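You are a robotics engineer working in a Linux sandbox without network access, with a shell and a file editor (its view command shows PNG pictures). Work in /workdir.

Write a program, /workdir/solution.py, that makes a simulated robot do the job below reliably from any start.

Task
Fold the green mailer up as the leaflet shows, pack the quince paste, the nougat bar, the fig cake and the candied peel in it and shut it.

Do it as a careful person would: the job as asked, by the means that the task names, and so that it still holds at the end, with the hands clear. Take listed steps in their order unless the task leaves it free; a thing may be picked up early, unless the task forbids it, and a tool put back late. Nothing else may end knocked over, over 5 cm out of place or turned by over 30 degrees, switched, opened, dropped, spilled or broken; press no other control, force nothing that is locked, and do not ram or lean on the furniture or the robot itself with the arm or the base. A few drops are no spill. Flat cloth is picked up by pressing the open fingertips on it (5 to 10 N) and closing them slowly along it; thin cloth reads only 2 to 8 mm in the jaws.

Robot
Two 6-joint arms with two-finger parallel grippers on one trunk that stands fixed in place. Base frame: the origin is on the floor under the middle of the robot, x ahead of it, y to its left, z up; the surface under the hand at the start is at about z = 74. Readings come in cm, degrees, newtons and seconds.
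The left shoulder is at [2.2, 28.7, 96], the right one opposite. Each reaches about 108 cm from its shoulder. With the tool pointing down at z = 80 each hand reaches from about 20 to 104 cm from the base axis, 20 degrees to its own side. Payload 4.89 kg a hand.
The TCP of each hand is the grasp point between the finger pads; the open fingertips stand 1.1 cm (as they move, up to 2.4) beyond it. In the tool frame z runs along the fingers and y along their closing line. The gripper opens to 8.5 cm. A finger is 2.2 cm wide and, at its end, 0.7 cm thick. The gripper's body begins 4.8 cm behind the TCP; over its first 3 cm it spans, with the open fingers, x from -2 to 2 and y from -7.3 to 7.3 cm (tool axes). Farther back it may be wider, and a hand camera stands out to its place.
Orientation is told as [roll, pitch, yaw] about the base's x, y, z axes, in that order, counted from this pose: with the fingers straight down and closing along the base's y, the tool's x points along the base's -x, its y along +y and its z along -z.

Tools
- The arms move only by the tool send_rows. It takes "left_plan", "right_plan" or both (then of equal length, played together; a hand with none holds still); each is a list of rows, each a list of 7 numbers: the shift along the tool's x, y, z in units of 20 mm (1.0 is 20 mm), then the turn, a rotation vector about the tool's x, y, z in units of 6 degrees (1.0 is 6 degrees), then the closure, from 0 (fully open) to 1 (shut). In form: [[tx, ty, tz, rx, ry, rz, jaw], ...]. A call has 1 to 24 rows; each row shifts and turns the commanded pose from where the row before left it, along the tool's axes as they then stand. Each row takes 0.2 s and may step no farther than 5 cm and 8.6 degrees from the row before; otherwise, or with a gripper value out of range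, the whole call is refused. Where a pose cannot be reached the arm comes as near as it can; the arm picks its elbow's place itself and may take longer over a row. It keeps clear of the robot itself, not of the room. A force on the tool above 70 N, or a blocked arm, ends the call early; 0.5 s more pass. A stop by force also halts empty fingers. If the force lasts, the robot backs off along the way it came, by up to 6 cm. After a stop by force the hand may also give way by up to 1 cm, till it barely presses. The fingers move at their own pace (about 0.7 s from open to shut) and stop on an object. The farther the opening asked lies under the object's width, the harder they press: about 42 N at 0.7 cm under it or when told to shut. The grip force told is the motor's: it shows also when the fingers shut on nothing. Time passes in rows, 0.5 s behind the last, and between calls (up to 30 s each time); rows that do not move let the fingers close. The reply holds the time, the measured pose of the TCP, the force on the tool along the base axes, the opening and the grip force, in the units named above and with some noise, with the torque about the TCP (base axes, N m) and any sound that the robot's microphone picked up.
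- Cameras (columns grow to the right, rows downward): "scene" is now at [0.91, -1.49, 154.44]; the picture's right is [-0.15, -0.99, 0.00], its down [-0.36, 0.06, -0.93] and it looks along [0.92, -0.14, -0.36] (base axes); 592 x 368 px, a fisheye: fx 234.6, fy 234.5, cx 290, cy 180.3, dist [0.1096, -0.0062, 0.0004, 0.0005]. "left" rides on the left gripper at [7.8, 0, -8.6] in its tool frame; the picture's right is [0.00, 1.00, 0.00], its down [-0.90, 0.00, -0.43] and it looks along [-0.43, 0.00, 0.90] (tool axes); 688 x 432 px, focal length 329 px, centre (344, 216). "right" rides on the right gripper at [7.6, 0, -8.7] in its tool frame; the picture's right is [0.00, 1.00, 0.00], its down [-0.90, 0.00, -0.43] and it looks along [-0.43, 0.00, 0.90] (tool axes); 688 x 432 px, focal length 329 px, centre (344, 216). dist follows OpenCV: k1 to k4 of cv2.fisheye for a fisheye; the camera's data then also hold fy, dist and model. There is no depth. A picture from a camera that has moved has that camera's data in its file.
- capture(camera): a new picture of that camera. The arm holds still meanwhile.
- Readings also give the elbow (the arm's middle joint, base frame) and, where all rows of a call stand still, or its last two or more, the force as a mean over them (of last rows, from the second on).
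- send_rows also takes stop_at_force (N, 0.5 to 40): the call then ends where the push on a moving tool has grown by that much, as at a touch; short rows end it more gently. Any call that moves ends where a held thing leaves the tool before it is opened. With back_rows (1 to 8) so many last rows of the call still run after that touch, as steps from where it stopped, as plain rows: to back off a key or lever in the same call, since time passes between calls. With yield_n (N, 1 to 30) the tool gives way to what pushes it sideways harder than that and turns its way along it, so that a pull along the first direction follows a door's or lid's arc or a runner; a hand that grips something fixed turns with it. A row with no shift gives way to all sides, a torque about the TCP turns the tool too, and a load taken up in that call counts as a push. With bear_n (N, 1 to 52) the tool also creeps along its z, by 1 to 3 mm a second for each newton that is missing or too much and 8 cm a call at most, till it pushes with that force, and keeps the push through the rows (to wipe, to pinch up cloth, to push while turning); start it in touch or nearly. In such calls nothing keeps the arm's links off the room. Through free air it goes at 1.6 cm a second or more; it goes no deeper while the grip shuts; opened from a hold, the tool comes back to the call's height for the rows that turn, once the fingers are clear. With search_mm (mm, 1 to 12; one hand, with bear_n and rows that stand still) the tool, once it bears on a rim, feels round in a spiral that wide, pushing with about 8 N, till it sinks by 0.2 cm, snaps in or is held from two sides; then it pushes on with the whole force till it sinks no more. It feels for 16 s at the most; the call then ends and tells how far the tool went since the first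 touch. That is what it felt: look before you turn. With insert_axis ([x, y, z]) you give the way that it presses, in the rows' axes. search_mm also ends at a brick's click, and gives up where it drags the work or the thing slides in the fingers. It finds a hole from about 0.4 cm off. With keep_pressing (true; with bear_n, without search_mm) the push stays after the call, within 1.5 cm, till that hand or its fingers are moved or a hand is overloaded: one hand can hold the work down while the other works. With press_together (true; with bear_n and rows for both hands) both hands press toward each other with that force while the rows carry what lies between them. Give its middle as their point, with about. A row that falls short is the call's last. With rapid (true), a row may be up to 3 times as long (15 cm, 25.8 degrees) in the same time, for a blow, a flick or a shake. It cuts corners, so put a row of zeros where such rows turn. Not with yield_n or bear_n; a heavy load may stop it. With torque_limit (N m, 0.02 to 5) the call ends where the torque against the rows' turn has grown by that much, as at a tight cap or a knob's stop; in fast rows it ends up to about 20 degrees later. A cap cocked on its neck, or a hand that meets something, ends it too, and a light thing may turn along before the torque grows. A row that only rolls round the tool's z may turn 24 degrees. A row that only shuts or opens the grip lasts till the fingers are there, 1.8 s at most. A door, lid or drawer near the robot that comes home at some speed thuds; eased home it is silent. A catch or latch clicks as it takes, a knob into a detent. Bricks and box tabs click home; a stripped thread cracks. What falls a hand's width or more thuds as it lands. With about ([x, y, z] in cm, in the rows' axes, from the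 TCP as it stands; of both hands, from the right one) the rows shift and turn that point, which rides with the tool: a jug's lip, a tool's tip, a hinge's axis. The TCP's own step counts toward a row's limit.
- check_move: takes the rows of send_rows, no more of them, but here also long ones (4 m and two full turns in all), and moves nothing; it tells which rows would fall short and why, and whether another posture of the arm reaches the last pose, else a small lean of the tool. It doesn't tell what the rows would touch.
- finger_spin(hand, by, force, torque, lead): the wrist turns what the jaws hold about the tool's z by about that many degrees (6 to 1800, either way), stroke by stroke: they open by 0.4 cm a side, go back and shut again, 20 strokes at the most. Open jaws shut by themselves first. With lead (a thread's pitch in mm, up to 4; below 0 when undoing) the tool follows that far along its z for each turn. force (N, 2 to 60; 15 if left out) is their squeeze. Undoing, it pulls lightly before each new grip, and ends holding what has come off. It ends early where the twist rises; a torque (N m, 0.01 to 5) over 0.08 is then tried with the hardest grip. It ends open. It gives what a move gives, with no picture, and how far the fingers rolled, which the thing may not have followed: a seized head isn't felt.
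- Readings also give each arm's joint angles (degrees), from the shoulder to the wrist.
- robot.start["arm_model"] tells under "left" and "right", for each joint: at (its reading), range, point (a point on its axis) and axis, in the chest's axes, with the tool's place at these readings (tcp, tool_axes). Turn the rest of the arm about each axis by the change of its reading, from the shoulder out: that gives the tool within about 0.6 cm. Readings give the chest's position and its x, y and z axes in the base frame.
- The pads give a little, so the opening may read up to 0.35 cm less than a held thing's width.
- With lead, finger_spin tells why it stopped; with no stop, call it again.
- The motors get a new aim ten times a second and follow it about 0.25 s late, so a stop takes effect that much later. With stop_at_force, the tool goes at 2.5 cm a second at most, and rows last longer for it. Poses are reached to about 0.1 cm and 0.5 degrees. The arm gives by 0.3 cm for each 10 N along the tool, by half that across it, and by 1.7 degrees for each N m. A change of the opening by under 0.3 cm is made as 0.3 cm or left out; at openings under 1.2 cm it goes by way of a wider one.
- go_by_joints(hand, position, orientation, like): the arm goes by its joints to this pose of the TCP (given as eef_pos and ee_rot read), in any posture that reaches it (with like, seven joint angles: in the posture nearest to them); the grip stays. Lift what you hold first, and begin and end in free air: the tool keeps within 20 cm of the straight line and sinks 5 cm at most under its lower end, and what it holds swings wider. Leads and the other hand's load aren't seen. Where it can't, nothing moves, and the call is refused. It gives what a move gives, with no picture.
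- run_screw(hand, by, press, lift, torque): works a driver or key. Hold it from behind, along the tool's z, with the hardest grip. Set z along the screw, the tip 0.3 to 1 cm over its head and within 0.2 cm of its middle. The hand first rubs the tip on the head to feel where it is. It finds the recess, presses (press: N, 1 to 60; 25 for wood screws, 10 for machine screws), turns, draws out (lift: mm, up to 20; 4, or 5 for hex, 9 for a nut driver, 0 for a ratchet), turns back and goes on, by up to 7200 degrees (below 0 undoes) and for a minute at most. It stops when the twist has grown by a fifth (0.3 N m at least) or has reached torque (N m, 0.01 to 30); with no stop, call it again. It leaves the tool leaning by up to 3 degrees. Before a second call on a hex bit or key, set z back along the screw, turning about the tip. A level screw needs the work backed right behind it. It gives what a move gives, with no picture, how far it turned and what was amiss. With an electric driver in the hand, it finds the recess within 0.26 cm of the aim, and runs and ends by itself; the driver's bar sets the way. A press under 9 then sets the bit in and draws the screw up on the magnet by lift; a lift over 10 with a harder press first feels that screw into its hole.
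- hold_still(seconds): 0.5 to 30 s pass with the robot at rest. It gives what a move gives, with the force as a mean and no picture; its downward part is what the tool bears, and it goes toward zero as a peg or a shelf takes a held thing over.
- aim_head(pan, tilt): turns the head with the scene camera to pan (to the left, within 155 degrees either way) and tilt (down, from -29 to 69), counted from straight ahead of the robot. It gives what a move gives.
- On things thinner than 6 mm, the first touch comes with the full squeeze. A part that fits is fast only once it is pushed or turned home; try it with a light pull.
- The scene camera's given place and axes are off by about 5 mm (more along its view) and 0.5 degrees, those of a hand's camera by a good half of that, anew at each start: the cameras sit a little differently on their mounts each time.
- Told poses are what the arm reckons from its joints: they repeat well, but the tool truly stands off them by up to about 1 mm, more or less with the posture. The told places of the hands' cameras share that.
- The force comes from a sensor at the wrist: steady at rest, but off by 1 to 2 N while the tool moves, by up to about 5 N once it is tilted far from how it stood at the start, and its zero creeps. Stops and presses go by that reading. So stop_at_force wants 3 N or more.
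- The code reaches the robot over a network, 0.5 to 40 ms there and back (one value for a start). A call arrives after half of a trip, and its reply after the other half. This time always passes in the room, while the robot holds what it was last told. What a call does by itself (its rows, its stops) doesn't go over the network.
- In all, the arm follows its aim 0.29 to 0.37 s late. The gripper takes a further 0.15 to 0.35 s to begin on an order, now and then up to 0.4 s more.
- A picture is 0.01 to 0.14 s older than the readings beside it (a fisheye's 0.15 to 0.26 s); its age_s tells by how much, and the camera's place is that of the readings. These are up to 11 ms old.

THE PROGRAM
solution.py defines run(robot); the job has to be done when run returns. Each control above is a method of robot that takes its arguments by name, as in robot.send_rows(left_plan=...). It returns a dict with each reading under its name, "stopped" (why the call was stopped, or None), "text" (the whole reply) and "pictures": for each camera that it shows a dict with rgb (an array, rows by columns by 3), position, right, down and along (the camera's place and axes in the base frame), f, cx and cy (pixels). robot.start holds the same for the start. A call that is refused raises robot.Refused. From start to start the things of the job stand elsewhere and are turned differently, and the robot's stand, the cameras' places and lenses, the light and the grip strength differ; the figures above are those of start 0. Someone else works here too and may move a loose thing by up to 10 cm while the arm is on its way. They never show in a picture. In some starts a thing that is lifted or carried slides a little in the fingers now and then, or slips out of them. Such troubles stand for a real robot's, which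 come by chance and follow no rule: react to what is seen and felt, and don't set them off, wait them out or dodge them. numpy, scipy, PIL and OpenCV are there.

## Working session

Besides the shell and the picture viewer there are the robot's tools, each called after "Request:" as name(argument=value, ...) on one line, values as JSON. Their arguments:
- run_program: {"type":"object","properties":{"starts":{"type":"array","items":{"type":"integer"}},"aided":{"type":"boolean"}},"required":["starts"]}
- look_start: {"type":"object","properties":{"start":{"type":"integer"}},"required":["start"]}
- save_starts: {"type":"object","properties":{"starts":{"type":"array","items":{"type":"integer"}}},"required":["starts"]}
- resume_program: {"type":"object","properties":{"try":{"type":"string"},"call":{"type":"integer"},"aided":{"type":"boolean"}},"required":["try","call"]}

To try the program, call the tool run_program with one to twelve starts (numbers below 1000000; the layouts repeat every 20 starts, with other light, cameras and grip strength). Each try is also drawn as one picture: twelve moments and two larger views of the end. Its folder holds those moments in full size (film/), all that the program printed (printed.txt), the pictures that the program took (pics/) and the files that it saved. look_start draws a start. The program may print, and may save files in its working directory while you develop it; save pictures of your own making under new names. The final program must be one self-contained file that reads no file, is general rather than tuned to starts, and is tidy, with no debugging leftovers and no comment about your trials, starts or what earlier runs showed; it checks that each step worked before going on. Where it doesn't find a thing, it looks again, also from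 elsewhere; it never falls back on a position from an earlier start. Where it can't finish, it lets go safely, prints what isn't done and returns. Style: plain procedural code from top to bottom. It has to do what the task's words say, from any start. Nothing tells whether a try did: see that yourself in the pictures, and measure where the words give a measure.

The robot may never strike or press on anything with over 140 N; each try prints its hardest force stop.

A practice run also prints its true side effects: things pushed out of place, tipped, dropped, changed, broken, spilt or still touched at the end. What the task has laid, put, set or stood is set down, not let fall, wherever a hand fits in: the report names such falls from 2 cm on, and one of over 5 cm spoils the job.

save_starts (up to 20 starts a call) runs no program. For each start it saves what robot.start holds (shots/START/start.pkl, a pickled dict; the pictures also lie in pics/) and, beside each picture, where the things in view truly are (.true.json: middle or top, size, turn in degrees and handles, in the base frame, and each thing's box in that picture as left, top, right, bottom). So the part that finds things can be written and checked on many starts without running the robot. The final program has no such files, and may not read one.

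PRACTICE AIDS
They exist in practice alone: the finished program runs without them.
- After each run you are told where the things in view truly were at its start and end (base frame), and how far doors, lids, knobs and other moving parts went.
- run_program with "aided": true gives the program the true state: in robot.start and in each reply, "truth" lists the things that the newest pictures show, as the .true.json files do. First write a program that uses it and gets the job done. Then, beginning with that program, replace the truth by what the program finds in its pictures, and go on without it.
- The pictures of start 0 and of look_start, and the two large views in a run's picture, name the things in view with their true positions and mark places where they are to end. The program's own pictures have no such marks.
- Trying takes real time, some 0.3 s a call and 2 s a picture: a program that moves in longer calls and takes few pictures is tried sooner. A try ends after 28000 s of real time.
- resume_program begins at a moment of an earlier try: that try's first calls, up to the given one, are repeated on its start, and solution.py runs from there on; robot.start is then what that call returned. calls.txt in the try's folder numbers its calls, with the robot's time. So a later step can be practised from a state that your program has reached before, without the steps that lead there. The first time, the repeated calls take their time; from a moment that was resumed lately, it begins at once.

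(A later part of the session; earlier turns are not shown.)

```bash
cd /workdir && cat build.sh && wc -l p*.py main.py && cat dev.py && cat rl.sh ed.py
```

```text
cd /workdir; cat p1_base.py p2_see.py p3_clear.py p4_fold.py p5_pack.py p6_lid.py p7_run.py > main.py
   199 p1_base.py
   268 p2_see.py
   147 p3_clear.py
   207 p4_fold.py
    31 p5_pack.py
    93 p6_lid.py
   107 p7_run.py
  1052 main.py
  2104 total
import os,pickle,inspect,time,traceback,copy
exec(compile(open('/workdir/main.py').read(),'main.py','exec'))
np.set_printoptions(precision=2,suppress=True,linewidth=200)
DEV=dict(n=0,truth={},prev={},k=0)
def log(*a):
    with open('log.txt','a') as f: print(*a,file=f)
def trace(*a):
    with open('trace.txt','a') as f: print(*a,file=f)
def fm(v,n=1): return ' '.join(f'{x:.{n}f}' for x in v)
def sh(n): return ''.join(w[0] for w in n.split()).upper() if n!='lid' else n
def where():
    return '<'.join(f'{f.function}:{f.lineno}' for f in inspect.stack(0) if f.filename=='main.py' and f.function not in('move','wait','attempt','run','fold'))[:70]
class Proxy:
    def __init__(s,r): s.r=r; s.start=r.start; s.Refused=r.Refused
    def __getattr__(s,name):
        def f(*a,**k):
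            r=getattr(s.r,name)(*a,**k); DEV['n']+=1
            for t in r.get('truth',[]) if name=='capture' else []: DEV['truth'][t['name'].replace('green mailer ','')]=dict(t,n=DEV['n'])
            if name!='capture':
                ex=[l for l in r['text'].split('\n') if l and not l.startswith(('clock','left_','right_','chest','head pan','left joints','right joints','stops so far'))]
                o=f"#{DEV['n']} [{r['clock']:.0f}] {where()}"
                pl=state.get('place'); pl=(0,0,-90) if pl is None else pl; B=turn(W,pl[2])
                for h in('left','right'):
                    R=Rotation.from_euler('xyz',r[h+'_ee_rot'],degrees=True).as_matrix()@np.diag([-1,1,-1]); g=r[h+'_finger_gap']
                    p=(vec(*r[h+'_eef_pos'])+R[:,2]*tip_length(g)-vec(pl[0],pl[1],74))@B
                    o+=f" |{h[0]} {fm(p)} F {fm(vec(*r[h+'_contact_force'])@B,0)} g{g:.2f}/{r[h+'_finger_force']:.0f}"
                trace(o,*ex)
                if ex and not(k.get('stop_at_force') and not r['stopped'] and 'heard' not in r['text']): log('  !!',f"#{DEV['n']}",where(),' / '.join(ex)[:170])
                DEV['t']=r['clock']
            return r
        return f
def keep(tag,**k):
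    pickle.dump(dict(state={a:b for a,b in state.items() if a!='robot'},truth=DEV['truth'],n=DEV['n'],**k),open(f"s{DEV['n']:04d}_{tag}.pkl",'wb'))
def slim(P): return [{k:v for k,v in p.items() if k not in('smooth','green','free','telling')} for p in P]
def cmp_place():
    m=DEV['truth'].get('green mailer')
    if not m or state.get('place') is None: return f"place {fm(state['place'])}" if state.get('place') is not None else ''
    return f"place {fm(state['place'])} err {fm(state['place'][:2]-m['centre'][:2],2)} {wrap(state['place'][2]-m['yaw']):.1f}"+(f" TILT {m['tilt']}" if m['tilt'] else '')
_look=look
def look(expected,*a,**k):
    before=copy.deepcopy({x:state[x] for x in('place','folds')}); P=None
    try: P=_look(expected,*a,**k); return P
    finally:
        P=P or DEV['pics']; state['robot'].capture(camera='scene')
        o=f"#{DEV['n']} [{DEV['t']:.0f}] look {cmp_place()} ag {agreement(P,state['place'],state['folds']):.2f} clicks {state['clicks']}"
        for n,a in state['folds'].items():
            t=DEV['truth'].get(n.replace('wing','lid wing'),{}).get('now',a)
            if n in expected or abs(t-DEV['prev'].get(n,(0,0))[1])>3 or abs(a-DEV['prev'].get(n,(0,0))[0])>3: o+=f' {sh(n)}={a:.0f}/{t:.0f}'; DEV['prev'][n]=a,t
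        log(o); keep('look',before=before,expected=expected,pics=slim(P))
_tp=take_pictures
def take_pictures(p):
    DEV['pics']=P=_tp(p); return P
_fs=find_sweets
def find_sweets(P,*a):
    f=_fs(P,*a); T=DEV['truth']
    log(f"#{DEV['n']} sweets",' '.join(f"{n[0]}:{fm(v,0)}"+(f"({fm(v[:2]-T[n]['centre'][:2])} {wrap(v[2]-T[n]['yaw'],180):.0f})" if n in T else '') for n,v in f.items()))
    return f
def watch(names):
    for n in names:
        if n not in globals(): continue
        def w(*a,_f=globals()[n],_n=n,**k):
            keep(_n)
            try: return _f(*a,**k)
            except Trouble as e: log('TROUBLE',_n,e); raise
            finally:
                if _n in('calibrate',): log(f"#{DEV['n']}",_n,cmp_place(),'edge',state.get('edge'),state['mount'])
                if _n in('place_blank',): log(f"#{DEV['n']} [{DEV['t']:.0f}]",_n,cmp_place())
                if _n in('slide_blank',): log(f"#{DEV['n']}",_n,fm(state['place']))
                if _n in('set_aside','pack'): log(f"#{DEV['n']}",_n,a[0])
        globals()[n]=w
watch('calibrate make_room set_aside place_blank slide_blank start_back_crease fold_front_wall fold_back_wall slide_box fold_ears fold_side pack fold_wing fold_tuck shut_lid'.split())
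_run=run
def run(robot):
    try: _run(Proxy(robot))
    except Exception: log(traceback.format_exc()[-600:])
def resume(robot,path):
    d=pickle.load(open(path,'rb')); state.update(d['state'],robot=Proxy(robot)); DEV['n']=d['n']; DEV['t']=0
d=$(ls -d /workdir/runs/* | tail -1); cut -c1-240 $d/log.txt
def sub(f,a,b,n=1):
    s=open(f).read(); assert s.count(a)>=1,(f,a); assert n==0 or s.count(a)==n,(f,a,s.count(a)); open(f,'w').write(s.replace(a,b))
def between(f,a,b,new):
    s=open(f).read(); i=s.index(a); j=s.index(b,i) if b else len(s); open(f,'w').write(s[:i]+new+s[j:])
```

```bash
cd /workdir && cat p1_base.py p2_see.py
```

```text
"""Fold the green mailer, pack the four sweets in it and shut it.

Lengths are in cm and angles in degrees. The mailer's own frame has u to the right along the front wall,
v from the front wall to the lid and w up, with its origin on the table under the middle of the floor panel.
Work on one side is written for the right side (side = 1) and mirrored for the left (side = -1).
"""
import re

import cv2
import numpy as np
from scipy import ndimage
from scipy.spatial.transform import Rotation

U, V, W = np.eye(3)
TABLE = 74.0
OPEN = 8.5
HAND = {1: 'right', -1: 'left'}

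# Tool axes with the fingers straight down, named after the side on which the hand camera stands.
CAMERA_FRONT = np.array([-V, -U, -W]).T
CAMERA_OUTSIDE = np.array([U, -V, -W]).T

# Length, width and height of each carton, and its range of hue and least saturation where the table looks like WOOD.
SWEETS = {
    'quince paste': ((6.2, 4.0, 1.8), (23, 35), 0.65),
    'candied peel': ((6.4, 3.8, 1.7), (41, 55), 0.65),
    'fig cake': ((5.6, 4.2, 1.8), (295, 350), 0.3),
    'nougat bar': ((7.0, 3.4, 1.7), (195, 230), 0.3),
}
WOOD = np.array([200, 165, 110])

state = {}


class Trouble(Exception):
    """A step could not be carried out."""


# ---------------------------------------------------------------- geometry

def vec(*values):
    return np.array(values, float)


def sin(angle):
    return np.sin(np.radians(angle))


def cos(angle):
    return np.cos(np.radians(angle))


def turn(axis, angle):
    return Rotation.from_rotvec(axis * np.radians(angle)).as_matrix()


def wrap(angle, period=360):
    return (angle + period / 2) % period - period / 2


def to_base(point, place=None):
    """A point of the mailer's frame in the base frame; place is the mailer's x, y and yaw."""
    x, y, yaw = state['place'] if place is None else place
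    return vec(x, y, TABLE) + np.asarray(point, float) @ turn(W, yaw).T


def tip_length(gap):
    """How far the fingertips stand beyond the TCP at this opening."""
    return np.sqrt(5.75 ** 2 - (gap / 2 - 0.57) ** 2) - 3.32


def tip_radius(axes, direction):
    """Half the size of the shut fingertips along a direction."""
    return 1.1 * abs(direction @ axes[:, 0]) + 0.7 * abs(direction @ axes[:, 1])


def pose(tip, axes, gap=0.0, side=1, place=None, shut_to=None):
    """The hand's pose that has the middle of the fingertips at a point of the mailer's frame.

    With shut_to, the fingertips get there once the jaws have closed to that opening.
    """
    place = state['place'] if place is None else place
    mirror = np.diag([side, 1, 1])
    axes = turn(W, place[2]) @ mirror @ axes @ np.diag([1, side, 1])
    length = tip_length(gap if shut_to is None else shut_to)
    return to_base(mirror @ np.asarray(tip, float), place) - length * axes[:, 2], axes, gap


def base_pose(tip, axes, gap=0.0, side=1):
    """As pose, in a frame that faces the robot: u is the distance to the side and v the base's x."""
    return pose(tip, axes, gap, side, place=(0, 0, -90))


def shifted(target, by=(0, 0, 0), back=0.0, gap=None):
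    """A pose moved along the base's axes and drawn back along its own fingers."""
    position, axes, old_gap = target
    return position + np.asarray(by, float) - back * axes[:, 2], axes, old_gap if gap is None else gap


# ---------------------------------------------------------------- moving the arms

def measured(side):
    reply, hand = state['reply'], HAND[side]
    axes = Rotation.from_euler('xyz', reply[hand + '_ee_rot'], degrees=True).as_matrix() @ np.diag([-1, 1, -1])
    return vec(*reply[hand + '_eef_pos']), axes


def finger_gap(side):
    return state['reply'][HAND[side] + '_finger_gap']


def holding(side):
    return state['reply'][HAND[side] + '_finger_force'] > 2.5 and finger_gap(side) > 0.15


def take_reply(reply):
    state['reply'] = reply
    state['clicks'] += sum(line.count('click') for line in reply['text'].splitlines() if line.startswith('heard'))


def wait(seconds):
    take_reply(state['robot'].hold_still(seconds=seconds))


def between(start, goal, step, swing):
    """Even steps of both hands from one pair of poses to the next."""
    spin = {s: Rotation.from_matrix(start[s][1].T @ goal[s][1]).as_rotvec() for s in HAND}
    need = max(max(np.linalg.norm(goal[s][0] - start[s][0]) / step, np.degrees(np.linalg.norm(spin[s])) / swing)
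               for s in HAND)
    count = max(1, int(np.ceil(need - 1e-6)))
    return [{s: (start[s][0] + (goal[s][0] - start[s][0]) * k / count,
                 start[s][1] @ Rotation.from_rotvec(spin[s] * k / count).as_matrix(), goal[s][2]) for s in HAND}
            for k in range(1, count + 1)]


def row(start, goal):
    shift = start[1].T @ (goal[0] - start[0]) / 2
    spin = np.degrees(Rotation.from_matrix(start[1].T @ goal[1]).as_rotvec()) / 6
    return [float(x) for x in (*shift, *spin, np.clip(1 - goal[2] / OPEN, 0, 1))]


def take_out_drift(sides):
    """Rows are relative and their errors add up: a hand that rests unloaded is where it was last told to be."""
    for side in sides:
        position, (aim, axes, gap) = measured(side)[0], state['aim'][side]
        force = np.linalg.norm(state['reply'][HAND[side] + '_contact_force'])
        if force < 3 and not holding(side) and np.linalg.norm(position - aim) < 0.4:
            state['aim'] = {**state['aim'], side: (position, axes, gap)}


def move(ways, step=4.0, swing=8.0, hold=0, touch=None, carrying=False):
    """Lead the hands, given as {side: pose or list of poses}, along their ways together.

    With touch, the move ends where it meets that force and True is returned.
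    """
    ways = {s: way if isinstance(way, list) else [way] for s, way in ways.items()}
    todo = [state['aim']]
    for k in range(max(map(len, ways.values()))):
        goal = {s: ways[s][min(k, len(ways[s]) - 1)] if s in ways else state['aim'][s] for s in HAND}
        todo += between(todo[-1], goal, step, swing)
    todo = todo[1:] + todo[-1:] * hold
    options = {'stop_at_force': touch} if touch else {}
    while todo:
        part = [state['aim']] + todo[:24]
        plans = {HAND[s] + '_plan': [row(a[s], b[s]) for a, b in zip(part, part[1:])] for s in HAND}
        take_reply(state['robot'].send_rows(**plans, **options))
        stopped, text = state['reply']['stopped'], state['reply']['text']
        if not stopped and not re.search('out of reach|short', text):
            state['aim'], todo = part[-1], todo[24:]
            if not todo:
                take_out_drift([s for s in HAND if np.allclose(part[-2][s][0], part[-1][s][0])
                                and part[0][s][2] == part[-1][s][2]])
            continue
        found = re.search(r'row (\d+)', text)
        done = min(int(found.group(1)) if found else 1, len(part) - 1) - 1
        state['aim'] = {s: (*measured(s), todo[done][s][2]) for s in HAND}
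        if stopped and 'held thing' in stopped and not carrying:
            # Card that slides between or off the fingers is no loss: go on.
            todo = between(state['aim'], todo[done], step, swing) + todo[done + 1:]
        elif stopped and touch and 'held thing' not in stopped:
            return True
        else:
            raise Trouble(stopped or 'a pose is out of reach')
    return False


def set_jaws(side, gap):
    move({side: shifted(state['aim'][side], gap=gap)}, hold=4)


def look_pose(side, slant=0):
    """High beside the mailer with the hand camera on it, swung by slant toward the lid."""
    swing = turn(W, slant)
    return pose(swing @ vec(16, -1, 27), swing @ turn(V, 17) @ CAMERA_OUTSIDE, OPEN, side)


def aside(side, gap=0.0):
    """Between the look pose and the work, clear of the lid."""
    return pose((25, -3, 19), turn(V, 20) @ CAMERA_FRONT, gap, side)


# ---------------------------------------------------------------- seeing

# The right half of the blank. Each panel has its parent, the crease it turns about (a point and the axis)
# and its outline. The floor's own angle is its tilt when the half-folded blank rocks back onto its lid.
HALF_BLANK = {
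    'floor': (None, (0, 5.65), -U, [(9.83, -5.65), (9.83, 5.65)]),
    'front wall': ('floor', (0, -5.65), -U, [(9.5, -11.32), (9.5, -5.65)]),
    'back wall': ('floor', (0, 5.65), U, [(9.5, 5.65), (9.5, 11.45)]),
    'lid': ('back wall', (0, 11.45), U, [(8.7, 11.45), (8.7, 22.39)]),
    'tuck flap': ('lid', (0, 22.39), U, [(8.17, 22.39), (8.17, 25.7), (7.45, 26.9), (6.3, 27.4)]),
    '# front ear': ('front wall', (9.5, 0), -V,
                    [(9.5, -5.85), (14.57, -5.85), (14.57, -9.6), (12.1, -10.95), (9.5, -11.1)]),
    '# back ear': ('back wall', (9.5, 0), -V, [(9.5, 5.85), (14.57, 5.85), (14.57, 9.6), (12.1, 10.95), (9.5, 11.1)]),
    '# outer wall': ('floor', (9.83, 0), -V, [(9.83, -5.7), (15.64, -5.7), (15.64, 5.7), (9.83, 5.7)]),
    '# wall top': ('# outer wall', (15.64, 0), -V, [(15.64, -5.3), (16.31, -5.3), (16.31, 5.3), (15.64, 5.3)]),
    '# inner wall': ('# wall top', (16.31, 0), -V, [(16.31, -5.25), (21.72, -5.0), (21.72, 5.0), (16.31, 5.25)]),
    '# wing': ('lid', (8.7, 0), -V,
               [(8.7, 11.75), (10, 12.2), (11.3, 13.25), (12.5, 14.75), (13.45, 16.5), (13.45, 20.05), (8.7, 21.7)]),
}


def whole_blank():
    panels = {}
    for name, (parent, point, axis, outline) in HALF_BLANK.items():
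        point, outline = vec(*point, 0.15), np.array([(*corner, 0.15) for corner in outline])
        if '#' not in name:
            panels[name] = parent, point, axis, np.vstack([outline, outline[::-1] * (-1, 1, 1)])
            continue
        for side, hand in HAND.items():
            mirror = vec(side, 1, 1)
            panels[name.replace('#', hand)] = parent.replace('#', hand), point * mirror, axis * side, outline * mirror
    return panels


PANELS = whole_blank()
FLAT = dict.fromkeys(PANELS, 0.0)


def folded_panels(place, folds):
    """The outline and the normal of each panel in the base frame."""
    frames, result = {None: (turn(W, place[2]), to_base((0, 0, 0), place))}, []
    for name, (parent, point, axis, outline) in PANELS.items():
        (axes, origin), bend = frames[parent], turn(axis, folds[name])
        axes, origin = frames[name] = axes @ bend, origin + axes @ (point - bend @ point)
        result.append((origin + outline @ axes.T, axes[:, 2]))
    return result


def capture(side):
    """A picture of this hand's camera, with masks of its green parts and of what the open fingers leave free."""
    picture = dict(state['robot'].capture(camera=HAND[side])['pictures'][HAND[side]], side=side)
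    picture['smooth'] = cv2.GaussianBlur(picture['rgb'].astype(np.float32), (0, 0), 0.8)
    red, green, blue = cv2.split(picture['smooth'])
    picture['green'] = ((green > 1.15 * red + 3) & (green > blue)).astype(np.float32)
    picture['free'] = np.ones_like(red)
    finger = np.array([(1.3, 0.8), (0, 0.8), (0, 0.57), (0.4, 0.57), (0.3, 0.28), (0.31, 0.08), (0.52, 0.08),
                       (0.8, 0.33), (1.3, 0.52)])
    for sign in (1, -1):
        corners = finger * (sign, 1) * picture['f'] + (picture['cx'], picture['cy'])
        cv2.fillPoly(picture['free'], [corners.astype(np.int32)], 0)
    # What lies within the green, such as print, cut edges and cartons, tells nothing about the mailer's outline.
    picture['telling'] = picture['free'] * (ndimage.binary_fill_holes(picture['green']) == picture['green'])
    return picture


def camera_frame(picture, mount=None):
    """The camera's place and axes, corrected by how it sits on its mount (a shift and a turn in its own axes)."""
    mount = state['mount'][picture['side']] if mount is None else mount
    axes = np.array([picture['right'], picture['down'], picture['along']]).T
    return picture['position'] + axes @ mount[:3], axes @ turn(mount[3:], 1)


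def project(picture, points, mount=None):
    position, axes = camera_frame(picture, mount)
    local = (points - position) @ axes
    return picture['f'] * local[..., :2] / np.maximum(local[..., 2:], 1) + (picture['cx'], picture['cy'])


def on_plane(picture, pixels, height):
    position, axes = camera_frame(picture)
    local = (np.reshape(pixels, (-1, 2)) - (picture['cx'], picture['cy'])) / picture['f']
    rays = np.column_stack([local, np.ones(len(local))]) @ axes.T
    return position + rays * ((TABLE + height - position[2]) / np.minimum(rays[:, 2:], -0.01))


def from_above(picture, layer, xs, ys, height=0.0):
    """A layer of the picture as it falls on a level grid, with rows along x."""
    pixels = project(picture, np.stack(np.broadcast_arrays(xs[:, None], ys, TABLE + height), -1)).astype(np.float32)
    return cv2.remap(picture[layer], pixels, None, cv2.INTER_LINEAR)


def misfit(pictures, place, folds, blur, mounts=None):
    """Where the mailer, drawn in this place and with these folds, differs from the green in the pictures."""
    panels, parts = folded_panels(place, folds), []
    for picture in pictures:
        mount = mounts[picture['side']] if mounts else None
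        rows, columns = picture['green'].shape
        eye, size = camera_frame(picture, mount)[0], (columns // 4, rows // 4)
        drawn = np.zeros((2 * rows, 2 * columns), np.uint8)
        for outline, normal in panels:
            face = outline + 0.15 * normal * np.sign(normal @ (eye - outline[0]))
            cv2.fillPoly(drawn, [np.round((2 * project(picture, face, mount) + 0.5) * 16).astype(np.int32)], 255, shift=4)
        drawn = cv2.resize(drawn, (columns, rows), interpolation=cv2.INTER_AREA) / np.float32(255)
        difference = cv2.resize((drawn - picture['green']) * picture['telling'], size, interpolation=cv2.INTER_AREA)
        parts.append(cv2.GaussianBlur(difference, (0, 0), blur).ravel())
    return np.concatenate(parts)


def settle(errors, values, nudges, stiffness, blurs=(3, 3, 1.5, 1.5, 0.7, 0.7, 0.7)):
    """Gauss-Newton from coarse to fine; stiffness ties each value to its first guess."""
    first, values, tie = np.array(values, float), np.array(values, float), np.diag(stiffness) ** 2
    for blur in blurs:
        error = errors(values, blur)
        slopes = np.array([(errors(values + nudge, blur) - errors(values - nudge, blur)) / (2 * nudge.sum())
                           for nudge in np.diag(nudges)])
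        values -= np.linalg.solve(slopes @ slopes.T + tie, slopes @ error + tie @ (values - first))
    return values


def agreement(pictures, place, folds):
    """How well the drawn mailer is covered by green, from 0 to 1."""
    missing = np.maximum(misfit(pictures, place, folds, 0.3), 0).sum()
    whole = misfit([dict(picture, green=0 * picture['green']) for picture in pictures], place, folds, 0.3).sum()
    return 1 - (missing + 100) / (whole + 100)


def find_blank(pictures):
    """The place of the flat blank: its outline is tried at every yaw on a view from above."""
    xs, ys = np.arange(0, 130.0), np.arange(-85, 85.0)
    green = sum(from_above(p, 'green', xs, ys) * from_above(p, 'free', xs, ys) for p in pictures)
    seen = sum(from_above(p, 'free', xs, ys) for p in pictures)
    votes = ((2 * green - seen) / np.maximum(seen, 1)).astype(np.float32)
    tries = []
    for yaw in range(-180, 180, 5):
        shape = np.zeros((61, 61), np.float32)
        for outline, _ in folded_panels((30, 30, yaw), FLAT):
            cv2.fillPoly(shape, [np.round(outline[:, 1::-1]).astype(np.int32)], 1)
        _, score, _, (column, line) = cv2.minMaxLoc(cv2.matchTemplate(votes, shape, cv2.TM_CCORR))
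        tries.append((score, xs[line + 30], ys[column + 30], yaw))
    place = settle(lambda place, blur: misfit(pictures, place, FLAT, blur), max(tries)[1:], (0.1, 0.1, 0.3), [0.01] * 3)
    return place if agreement(pictures, place, FLAT) > 0.9 else None


def find_sweets(pictures, height=1.75):
    """The x, y and yaw of each carton: a white label with the carton's colour round it. The nearest view counts."""
    found = {}
    for picture in pictures:
        red, green, blue = cv2.split(picture['smooth'])
        wood = (red > green) & (green > 1.22 * blue) & (green > 0.72 * red) & (red > 80)
        if not wood.any():
            continue
        balanced = picture['smooth'] * (WOOD / np.median(picture['smooth'][wood], axis=0)).astype(np.float32)
        hue, saturation, value = cv2.split(cv2.cvtColor(balanced, cv2.COLOR_RGB2HSV))
        white = (saturation < 0.32) & (value > 100) & ((hue < 130) | (saturation < 0.15))
        for contour in cv2.findContours(white.astype(np.uint8), cv2.RETR_LIST, cv2.CHAIN_APPROX_SIMPLE)[0]:
            hull = cv2.convexHull(contour)
            area = cv2.contourArea(hull)
            corners = on_plane(picture, hull, height)[:, :2].astype(np.float32)
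            (x, y), size, yaw = cv2.minAreaRect(corners)
            length, width, yaw = max(size), min(size), yaw + 90 * (size[1] > size[0])
            if not (area > 60 and 3.4 < length < 6.5 and 1.5 < width < 3.8
                    and cv2.contourArea(corners) > 0.75 * length * width):
                continue
            rim = [(a * (length / 2 + out), b * (width / 2 + out), height) for out in (0.3, 0.5, 0.7, 0.9)
                   for t in np.linspace(-1, 1, 9) for a, b in ((t, 1), (t, -1), (1, t), (-1, t))]
            pixels = project(picture, to_base(rim, (x, y, yaw))).astype(np.float32)[None]
            free, rim_hue, rim_saturation = (cv2.remap(layer, pixels, None, cv2.INTER_NEAREST)
                                             for layer in (picture['free'], hue, saturation))
            for name, (_, (low, high), least) in SWEETS.items():
                share = np.mean((low < rim_hue) & (rim_hue < high) & (rim_saturation > least))
                if free.min() > 0 and share > 0.15 and area > found.get(name, [0])[0]:
                    found[name] = area, vec(x, y, yaw)
    return {name: place for name, (_, place) in found.items()}


def find_edge(pictures):
    """The x of the table's near edge, where the wood gives way to the redder floor."""
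    xs, ys, lines = np.arange(25, 75, 0.1), np.arange(-36, 37.0), []
    for picture in pictures:
        red, green, _ = cv2.split(from_above(picture, 'smooth', xs, ys))
        usable = (from_above(picture, 'free', xs, ys) > 0.99) & (green < red)
        lines.append(np.ma.array(green / (red + 1), mask=~usable))
    lines = np.ma.hstack(lines)
    seen = lines.count(axis=1) > 15
    xs, profile = xs[seen], np.ma.median(lines[seen], axis=1).filled()
    steps = np.convolve(profile, [1] * 15 + [-1] * 15, 'valid') / 15
    return xs[np.argmax(steps) + 15] if steps.max() > 0.08 else None


def fit_mailer(pictures, place, folds, changed):
    """The mailer's place and folds that best match the pictures; the changed creases may stand at any angle."""
    def cost(place, folds):
        return np.square(misfit(pictures, place, folds, 1)).sum()

    def errors(values, blur):
        return misfit(pictures, values[:3], dict(zip(folds, values[3:])), blur)

    expected, folds = dict(folds), dict(folds)
    for _ in range(2):
        for name in changed:
            folds[name] = min(range(-20, 161, 10), key=lambda angle: cost(place, {**folds, name: angle})
                              + 0.05 * abs(angle - expected[name]))
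        place = settle(lambda place, blur: misfit(pictures, place, folds, blur), place, (0.2, 0.2, 0.6), [0.01] * 3,
                       blurs=(6, 4, 2))
    stiffness = [100 if name == 'floor' and name not in changed or 'top' in name else 0.1 for name in folds]
    values = settle(errors, [*place, *folds.values()], [0.1, 0.1, 0.3] + [2] * len(folds), [0.01] * 3 + stiffness,
                    blurs=(2, 1.5, 1, 0.7, 0.7))
    return values[:3], dict(zip(folds, values[3:]))


def take_pictures(poses):
    move(poses, hold=2)
    return [capture(side) for side in HAND]


def survey(near=46, far=68, out=28):
    """Pictures of the whole table from both hands."""
    return [picture for x in (near, far)
            for picture in take_pictures({side: base_pose((out, x, 33), CAMERA_FRONT, OPEN, side) for side in HAND})]


def over_blank(place):
    """Pictures of the flat blank from its left and right."""
    middle = (*to_base((0, 4.5, 0), place)[:2], -90)
    return take_pictures({side: pose((18, -2, 31), turn(V, 10) @ CAMERA_OUTSIDE, OPEN, side, middle) for side in HAND})


def calibrate():
    """Find the blank, and from views with the wrists turned two ways, how each camera sits on its mount."""
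    for where in ((46, 68, 28), (52, 76, 16), (42, 62, 40)):
        place = find_blank(survey(*where))
        if place is None:
            continue
        middle = (*to_base((0, 4.5, 0), place)[:2], -90)
        front = take_pictures({side: pose((15, -4, 31), CAMERA_FRONT, OPEN, side, middle) for side in HAND})
        sides = over_blank(place)
        first, second = find_blank(front), find_blank(sides)
        if first is None or second is None or np.hypot(*(first - second)[:2]) > 1.5:
            continue
        values = settle(lambda v, blur: misfit(front + sides, v[:3], FLAT, blur, {1: v[3:9], -1: v[9:]}),
                        [*second] + [0] * 12, [0.1, 0.1, 0.3] + [0.1, 0.1, 0.2, 0.2, 0.2, 0.3] * 2, [0.01] * 3 + [1] * 12)
        state.update(place=values[:3], mount={1: values[3:9], -1: values[9:]})
        state['edge'] = find_edge(sides)
        if state['edge']:
            return
    raise Trouble('the flat mailer on its table was not found')


def look(expected):
    """Look at the mailer from both sides and bring its place and folds up to date; some creases were just moved."""
    folds = {**state['folds'], **expected}
    for _ in range(3):
        pictures = take_pictures({side: [look_pose(side), look_pose(side, -25 * side)] for side in HAND})
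        move({side: look_pose(side) for side in HAND})
        place, fitted = fit_mailer(pictures, state['place'], folds, expected)
        if agreement(pictures, place, fitted) < 0.85:
            around = [state['place'] + (x, y, yaw) for x in range(-12, 13, 3) for y in range(-12, 13, 3)
                      for yaw in range(-40, 41, 10)]
            place = min(around, key=lambda place: np.square(misfit(pictures, place, folds, 2)).sum())
            place, fitted = fit_mailer(pictures, place, folds, expected)
        moved = np.hypot(*(place - state['place'])[:2])
        state['place'] = place
        if moved < 4 and agreement(pictures, place, fitted) > 0.8:
            state['folds'] = fitted
            return pictures
    raise Trouble('the mailer is not to be seen as it should be')
```

```bash
cd /workdir && cat p3_clear.py p4_fold.py
```

```text
# ---------------------------------------------------------------- making room

def locate_sweets(names):
    """Survey the table, from other places too if need be, till these cartons are seen."""
    for where in ((46, 68, 28), (54, 76, 42), (44, 66, 16)):
        found = find_sweets(survey(*where))
        state['sweets'].update(found)
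        if all(name in found for name in names):
            return
    raise Trouble('not found: ' + ', '.join(name for name in names if name not in found))


def on_sweet(name, place, quarter, pitch, gap=None, height=0.0):
    """The jaws on a carton at this place: across its length for an even quarter turn, else across its width."""
    size = SWEETS[name][0]
    squeeze = size[quarter % 2] - 0.5
    return pose((0, 0, size[2] - 0.8 + height), turn(U, pitch) @ CAMERA_FRONT, gap or squeeze,
                place=place + vec(0, 0, 90 * quarter), shut_to=squeeze)


def best_quarter(name, side, quarters):
    """The grip that keeps the fingers off the other cartons and has the hand lean toward its shoulder or outward."""
    place, size = state['sweets'][name], SWEETS[name][0]

    def cost(quarter):
        grip = place + vec(0, 0, 90 * quarter)
        fingers = to_base([(way * (size[quarter % 2] / 2 + 1.5), 0, 0) for way in (1, -1)], grip)[:, :2]
        room = min(np.linalg.norm(fingers - other[:2], axis=1).min()
                   for other_name, other in state['sweets'].items() if other_name != name)
        return abs(wrap(grip[2] + 90 - side * np.interp(place[0], (70, 90), (50, 5)))) + 60 * max(0, 5.2 - room)

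    return min(quarters, key=cost)


def pick(name, side, pitch, quarters):
    """Take a carton after a last look from just above it, and lift it a little. Returns the grip's quarter turn."""
    for _ in range(5):
        place, quarter = state['sweets'][name], best_quarter(name, side, quarters)
        wide = min(OPEN, SWEETS[name][0][quarter % 2] + 1.8)
        over = shifted(on_sweet(name, place, quarter, pitch, OPEN), back=7)
        move({side: [shifted(over, 12 * W), over]}, hold=2)
        seen = find_sweets([capture(side)]).get(name)
        if seen is None:
            move({side: shifted(over, 14 * W)})
            locate_sweets([name])
            continue
        seen[2] = place[2] + wrap(seen[2] - place[2], 180)
        state['sweets'][name] = seen
        if np.hypot(*(seen - place)[:2]) > 1.5 or abs(seen[2] - place[2]) > 10:
            continue
        move({side: shifted(on_sweet(name, seen, quarter, pitch, wide), back=2.5)}, step=2)
        if not move({side: on_sweet(name, seen, quarter, pitch, wide)}, step=1, touch=6):
            move({side: on_sweet(name, seen, quarter, pitch)}, hold=5)
            if holding(side):
                move({side: on_sweet(name, seen, quarter, pitch, height=2.8)}, step=1, carrying=True)
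                return quarter
        let_go(side, wide, back=7)
    raise Trouble(f'the {name} could not be picked up')


def free_of_others(name, spot):
    return all(np.hypot(*(spot[:2] - other[:2])) > 10.5 for key, other in state['sweets'].items() if key != name)


def well_placed(name):
    x, y, _ = place = state['sweets'][name]
    return 34 < -state['side'][name] * y < 58 and x < 82 and free_of_others(name, place)


def set_aside(name):
    """Carry a carton low over the table to a free spot beside the work."""
    side = state['side'][name]
    quarter = pick(name, side, 20, range(4))
    place = state['sweets'][name]
    spots = [vec(x, -side * y, place[2]) for x in np.arange(state['edge'] + 9, 79, 3) for y in range(38, 55, 4)]
    spot = min((spot for spot in spots if free_of_others(name, spot)), key=lambda spot: np.linalg.norm(spot - place))
    move({side: on_sweet(name, spot, quarter, 20, height=2.8)}, step=2.5, hold=1, carrying=True)
    move({side: on_sweet(name, spot, quarter, 20)}, step=0.7, hold=1, touch=5, carrying=True)
    state['sweets'][name] = spot
    let_go(side, SWEETS[name][0][quarter % 2] + 1.4, back=7)
    move({side: shifted(state['aim'][side], 14 * W, gap=OPEN)})


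# Inner corners of the blank's outline, each with the way that it opens. Two shut fingertips that stand on the table
# in a pair of opposite corners slide and turn the blank between them.
CORNER_PAIRS = [(((14.6 * m, -5.7), (m, -1)), ((-u * m, v), (-m, 1))) for m in (1, -1) for u, v in ((14.6, 5.7), (8.7, 21.6))]


def cage(corners, quarter, place, clear=0.25, height=-0.08):
    axes = turn(W, 90 * quarter) @ CAMERA_FRONT
    reach = vec(tip_radius(axes, U), tip_radius(axes, V)) + clear
    return {side: pose((*(corner + opening * reach), height), axes, place=place)
            for side, (corner, opening) in zip(HAND, corners)}


def blank_way(goal, swing):
    """The blank's places on its way: to the open middle of the table, round by swing, and on to the goal if it is due."""
    def about(pivot, yaw):
        return vec(*(pivot - (turn(W, yaw) @ vec(0, 4.5, 0))[:2]), yaw)

    start = state['place']
    if abs(swing) < 8 and abs(wrap(goal[2] - start[2])) < 8:
        return [start, vec(*goal[:2], start[2] + swing)]
    pivot = vec(state['edge'] + 20, 0)
    way = [start] + [about(pivot, start[2] + part) for part in np.linspace(0, swing, 9)]
    return way + [vec(*goal[:2], way[-1][2])] * int(abs(wrap(goal[2] - way[-1][2])) < 3)


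def slide_blank(goal):
    """One stroke with the pair of corners that suits the arms best."""
    left_over, plans = wrap(goal[2] - state['place'][2]), []
    for limit in (75, 55, 35, 15, 0):
        way = blank_way(goal, np.clip(left_over, -limit, limit))
        quarter = round(wrap(-90 - (way[0][2] + way[-1][2]) / 2) / 90)
        for corners in CORNER_PAIRS + [pair[::-1] for pair in CORNER_PAIRS]:
            tips = np.array([[hand[0] for hand in cage(corners, quarter, place).values()] for place in way])
            span = tips[:, 1] - tips[:, 0]
            skew = np.degrees(np.abs(np.arctan2(span[:, 0], span[:, 1]))).max()
            strain = max(0, skew - 50) + 10 * max(0, state['edge'] + 0.3 - tips[..., 0].min(), tips[..., 0].max() - 88)
            plans.append((10 * strain + 0.2 * skew + abs(wrap(goal[2] - way[-1][2])), corners, quarter, way))
    _, corners, quarter, way = min(plans, key=lambda plan: plan[0])

    def hands(*steps):
        return {side: [cage(corners, quarter, *step)[side] for step in steps] for side in HAND}

    move(hands((way[0], 1.2, 18), (way[0], 1.2, 1.2)), hold=1)
    move(hands((way[0], 1.2), (way[0],)), step=0.7)
    move(hands(*((place,) for place in way[1:])), step=1.8, swing=5, hold=1)
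    move(hands((way[-1], 0.9), (way[-1], 0.9, 18)), step=3)
    state['place'] = way[-1]


def place_blank():
    """Bring the blank square to the table's edge, with its front wall standing out over it."""
    goal = vec(state['edge'] + 7.5, 0, -90)
    for _ in range(8):
        place = find_blank(over_blank(state['place']))
        place = find_blank(survey()) if place is None else place
        if place is None:
            raise Trouble('the flat mailer is not to be seen')
        state['place'], off = place, place - goal
        if -0.6 < off[0] < 1.1 and abs(off[1]) < 4 and abs(wrap(off[2])) < 5:
            return
        attempt(slide_blank, goal)
    raise Trouble('the flat mailer could not be slid to the edge of the table')
# ---------------------------------------------------------------- folding the box
# Creases spring back to about six tenths of their fold, so each is bent well past square and held a moment.

def pressing(side, point, axes, gap, depth):
    """Poses above, just over and pressed on the flat card; depth is the give of the arm."""
    lowest = 0.75 * tip_radius(axes, W) + abs(axes[2, 1]) * gap / 2
    return [pose((*point, 0.3 + lowest + height), axes, gap, side) for height in (6, 0.8, -depth)]


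def under_front(u, radius, angle, clear, beyond):
    """The right fingers under the blank's front edge, when that is swung up about a crease radius behind it."""
    axes = turn(U, 30) @ CAMERA_FRONT
    edge = vec(u, -11.37 + radius * (1 - cos(angle)), radius * sin(angle))
    return pose(edge + axes @ vec(1.1 + clear, 0, beyond), axes)


def pushing(crease, along, normal, distance, axes, side=1):
    """The shut fingers against the back of a panel that runs along from its crease and is pushed to normal."""
    return pose(crease + distance * along - (0.15 + tip_radius(axes, normal)) * normal, axes, 0, side)


def start_back_crease():
    """Lift the overhanging front of the blank about the back crease, so that the lid stays off the table."""
    hold = pressing(-1, (3, 8.7), turn(U, -20) @ turn(V, 35) @ CAMERA_OUTSIDE, 0, 0.6)
    move({-1: hold[:2], 1: [under_front(3, 17, 0, 1.2, beyond) for beyond in (-8, -2)]}, hold=1)
    move({-1: hold[2], 1: [under_front(3, 17, 0, 1.2, 3.2), under_front(3, 17, 0, 0.55, 3.6)]}, step=1, hold=1)
    move({1: shifted(state['aim'][1], 4 * W)}, step=0.8)
    move({1: [under_front(3, 17, angle, 0, 2) for angle in range(20, 71, 10)]}, step=2, hold=2)
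    wait(4)
    move({1: [under_front(3, 17, angle, 0, 2) for angle in range(60, 19, -10)]
          + [under_front(3, 17, 10, 1.5, 0)]}, step=3)
    move({-1: shifted(hold[1], 6 * W)}, step=2)


def fold_front_wall():
    axes = turn(U, -33) @ CAMERA_FRONT
    hold = pressing(-1, (1, 1.6), axes, OPEN, 1.1)
    move({-1: pose((12, 4, 19), turn(U, -15) @ CAMERA_OUTSIDE, 0, -1), 1: pose((12, -17, 15), turn(U, 20) @ CAMERA_FRONT)})
    if state['folds']['back wall'] < 15:
        start_back_crease()
    move({-1: [pose((1, 3.6, 10), axes, OPEN, -1), pose((1, 3, 6), axes, OPEN, -1)],
          1: [under_front(2.4, 5.72, 0, 1.5, -3), under_front(2.4, 5.72, 0, 1.2, 3.2)]}, hold=1)
    move({-1: hold[1:]}, step=1, hold=1)
    move({1: under_front(2.4, 5.72, 0, 0.55, 3.6)}, step=0.5)
    move({1: shifted(state['aim'][1], 3.6 * W)}, step=0.6)

    def at(angle):
        if angle <= 60:
            return under_front(2.4, 5.72, angle, 0, 1.8)
        lean = turn(U, np.interp(angle, (60, 120), (30, 35))) @ CAMERA_FRONT
        return pushing(vec(2.4 * (150 - angle) / 90, -5.65, 0.15), vec(0, -cos(angle), sin(angle)),
                       vec(0, sin(angle), cos(angle)), 3.8, lean)

    move({1: [at(angle) for angle in range(30, 136, 15)]}, step=1)
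    move({1: [at(145), at(152)]}, step=0.3, hold=2)
    wait(6)
    move({1: [at(angle) for angle in range(140, 59, -20)] + [pose((8, -14, 11), turn(U, 20) @ CAMERA_FRONT)]})
    move({-1: [pose((1, 3.6, 9), axes, OPEN, -1), pose((8, 0, 19), turn(U, -15) @ CAMERA_FRONT, OPEN, -1)]}, step=3)


def fold_back_wall():
    """Swing the lid over from behind, then slide down it to bend the back crease alone."""
    start = min(state['folds']['back wall'], 80)
    slant, steep = turn(V, 45) @ CAMERA_FRONT, turn(V, 10) @ CAMERA_FRONT

    def at(angle, distance=19.6, axes=slant, u=6.5, clear=0.0):
        normal = vec(0, -sin(angle), cos(angle))
        crease = vec(u, 5.65, 0.15) - (clear + 3.4 * max(0, cos(angle))) * normal
        return pushing(crease, vec(0, cos(angle), sin(angle)), normal, distance, axes)

    hold = pressing(-1, (17.8, 0), turn(V, 30) @ CAMERA_OUTSIDE, OPEN, 0.9)
    move({-1: hold[:2], 1: [aside(1), shifted(at(start, u=19, clear=1), 5 * W), at(start, u=15, clear=1)]}, hold=1)
    move({-1: hold[2]}, step=0.6)
    move({1: at(start, clear=1)}, step=1.5)
    move({1: [at(angle) for angle in range(40, 131, 10) if angle > start] + [at(139, 17, steep, 2)]}, step=3, hold=1)
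    move({1: [at(145, 12, steep, 1), at(150, 7, steep, 1), at(154, 5, steep, 1)]}, step=1.5)
    move({1: at(160, 4.8, steep, 1)}, step=0.3, hold=1)
    wait(12)
    move({1: [at(150, 7, steep, 1), at(143, 12, steep, 1), at(136, 17, steep, 2)]
          + [at(angle) for angle in (125, 110, 100, 90, 82)] + [pose((22, 9, 24), slant)]})
    move({-1: shifted(hold[0], back=8)})


def front_pinch(side, gap=0.0, back=0.0, tip_up=0.0, u=3.5, w=2.8, lean=22):
    """This side's hand on the front wall; tip_up tips the box about its bottom edge on that side."""
    axes, pivot = turn(V, lean) @ CAMERA_OUTSIDE, vec(9.9, 0, 0)
    tip = vec(u, -5.7, w) - back * axes[:, 2]
    tipped = turn(V, tip_up)
    return pose(pivot + tipped @ (tip - pivot), tipped @ axes, gap, side, shut_to=0)


def grip_front(side, **where):
    move({side: [front_pinch(side, 4, 12, **where), front_pinch(side, 4, 4.5, **where)]})
    if move({side: front_pinch(side, 4, **where)}, step=1.5, touch=8):
        raise Trouble('the fingers met something over the front wall')
    set_jaws(side, 0)
    if not 0.15 < finger_gap(side) < 0.6:
        raise Trouble('the front wall is not between the fingers')


def let_go(side, gap=3.4, back=12):
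    set_jaws(side, gap)
    move({side: shifted(state['aim'][side], back=back)}, step=3)


def fold_ears(side):
    """Fold the two ears of this side in over the floor, while the other hand holds the box."""
    axes = turn(V, 45) @ CAMERA_FRONT

    def at(wall, angle, w):
        return pushing(vec(9.5, 5.65 * wall, w), vec(cos(angle), -wall * sin(angle), 0),
                       vec(-sin(angle), -wall * cos(angle), 0), 3.7, axes, side)

    grip_front(-side)
    for wall, name, lead in ((-1, 'front', [(20, -11, 10), (13, -11, 3)]),
                             (1, 'back', [(18.5, 0, 3), (18.5, 11, 2.6), (13.3, 11, 2.6)])):
        if state['folds'][f'{HAND[side]} {name} ear'] > 70:
            continue
        move({side: [aside(side)] + [pose(point, axes, 0, side) for point in lead]})
        move({side: [at(wall, angle, 2.6) for angle in (-35, 0, 20, 40, 60, 80, 100)]
              + [at(wall, 120, 2.2), at(wall, 135, 1.8), at(wall, 152, 1.4)]}, step=2.5, hold=2)
        wait(6)
        move({side: [at(wall, angle, 1.6) for angle in (120, 100, 80, 60)]
              + [pose((19, 3 * wall, 4), axes, 0, side)]}, step=3)
    move({side: aside(side)})
    let_go(-side)


def raise_side_wall(side):
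    """Tip the box to get a finger under the side flap and crease its outer wall."""
    axes = turn(V, 48) @ CAMERA_FRONT

    def at(angle):
        return pushing(vec(9.83, 0, 0.15), vec(cos(angle), 0, sin(angle)), vec(-sin(angle), 0, cos(angle)),
                       10, axes, side)

    move({side: [aside(side), pose((27, 0, 3), axes, 0, side)]})
    move({-side: [front_pinch(-side, tip_up=angle) for angle in (4, 8, 13)]}, step=1, swing=3, hold=1)
    move({side: pose((19.7, 0, 1.1), axes, 0, side)}, step=2)
    move({-side: [front_pinch(-side, tip_up=angle) for angle in (8, 4, 0)]}, step=1, swing=3, hold=1)
    move({side: [at(angle) for angle in (20, 30, 45, 60, 75, 90)]}, step=2, hold=1)
    move({side: [at(angle) for angle in (70, 50, 32)] + [pose((23, 0, 5), axes, 0, side)]}, step=3)


def roll_side_wall(side):
    """Roll the inner wall over the ears with the open jaws, and press its tabs into their slots."""
    def hand(lean):
        return turn(U, np.interp(lean, (34, 45), (9, 5))) @ turn(V, lean) @ CAMERA_FRONT

    def jaws(inner_tip, lean, gap):
        return pose(inner_tip + vec(cos(lean), 0, -sin(lean)) * gap / 2, hand(lean), gap, side)

    def lifting(angle):
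        along, normal = vec(cos(angle), 0, sin(angle)), vec(-sin(angle), 0, cos(angle))
        return jaws(vec(10.22, 0, -0.24) + 9.8 * along - 0.2 * normal, 45, 5.5)

    def rolling(angle, lean, gap=None):
        top = vec(9.83 - 0.67 * sin(angle / 2), 0, 5.96 + 0.67 * cos(angle / 2))
        tip = top + 3.3 * vec(-sin(angle), 0, cos(angle)) + 0.15 * vec(cos(angle), 0, sin(angle))
        tip += vec(0.5, 0, -0.5) * max(0, 1 - angle / 45)
        return jaws(tip, lean, gap or (9.98 - tip[0]) / cos(lean))

    def astride(w, gap, lean=0):
        return jaws(vec(9.98 - gap * cos(lean), 0, w + gap * sin(lean)), lean, gap)

    clicks_before = state['clicks']
    move({side: pose((22, 0, 4.5), hand(45), 5.5, side)}, hold=2)
    move({side: [lifting(angle) for angle in (45, 60, 75)] + [rolling(angle, 45, 5.5) for angle in (0, 20)]}, step=2)
    move({side: [rolling(angle, 45, 5.5) for angle in (40, 60, 75, 90)]}, step=1.5, hold=1)
    for angle, lean in ((112, 34), (135, 22)):
        move({side: rolling(angle, lean)}, step=1, swing=5, hold=2)
    move({side: [astride(3.2, 3.2, 10), astride(1.2, 3.4)]}, step=0.7, swing=5, hold=2)
    # Rising while the jaws close lifts the tabs over the floor, where they would jam.
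    for w, gap in ((1.5, 2.8), (1.9, 2.3), (2.3, 1.8), (2.7, 1.3), (3.0, 1.0)):
        move({side: astride(w, gap)}, step=0.2, hold=2)
    set_jaws(side, 0)
    move({side: shifted(state['aim'][side], -1.9 * W)}, step=0.2, hold=2, touch=28)
    set_jaws(side, 2)
    move({side: astride(3, 2)}, step=0.5)
    move({side: astride(8, 2)}, step=1.5)
    for v, w in ((0, 5.1), (-3, 4.9), (3, 4.9)):
        move({side: [pose((9.4, v, height), hand(0), 0, side) for height in (8.5, 7)]}, step=1.5, hold=3)
        move({side: pose((9.4, v, w), hand(0), 0, side)}, step=0.3, hold=2)
        move({side: pose((9.4, v, 8), hand(0), 0, side)}, step=1.5)
        if state['clicks'] >= clicks_before + 2:
            break
    move({side: [pose((10, -2, 11), hand(0), 0, side), aside(side)]})


def fold_side(side):
    grip_front(-side)
    if state['folds'][f'{HAND[side]} outer wall'] < 30:
        raise_side_wall(side)
    else:
        move({side: [aside(side), pose((25, 0, 5), turn(V, 45) @ CAMERA_FRONT, 0, side)]})
    roll_side_wall(side)
    let_go(-side)


def slide_box(goal):
    """Slide the box over the table by its front wall."""
    grip_front(-1)
    state['place'] = goal
    move({-1: front_pinch(-1)}, step=1.2, swing=3, hold=1)
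    let_go(-1)
```

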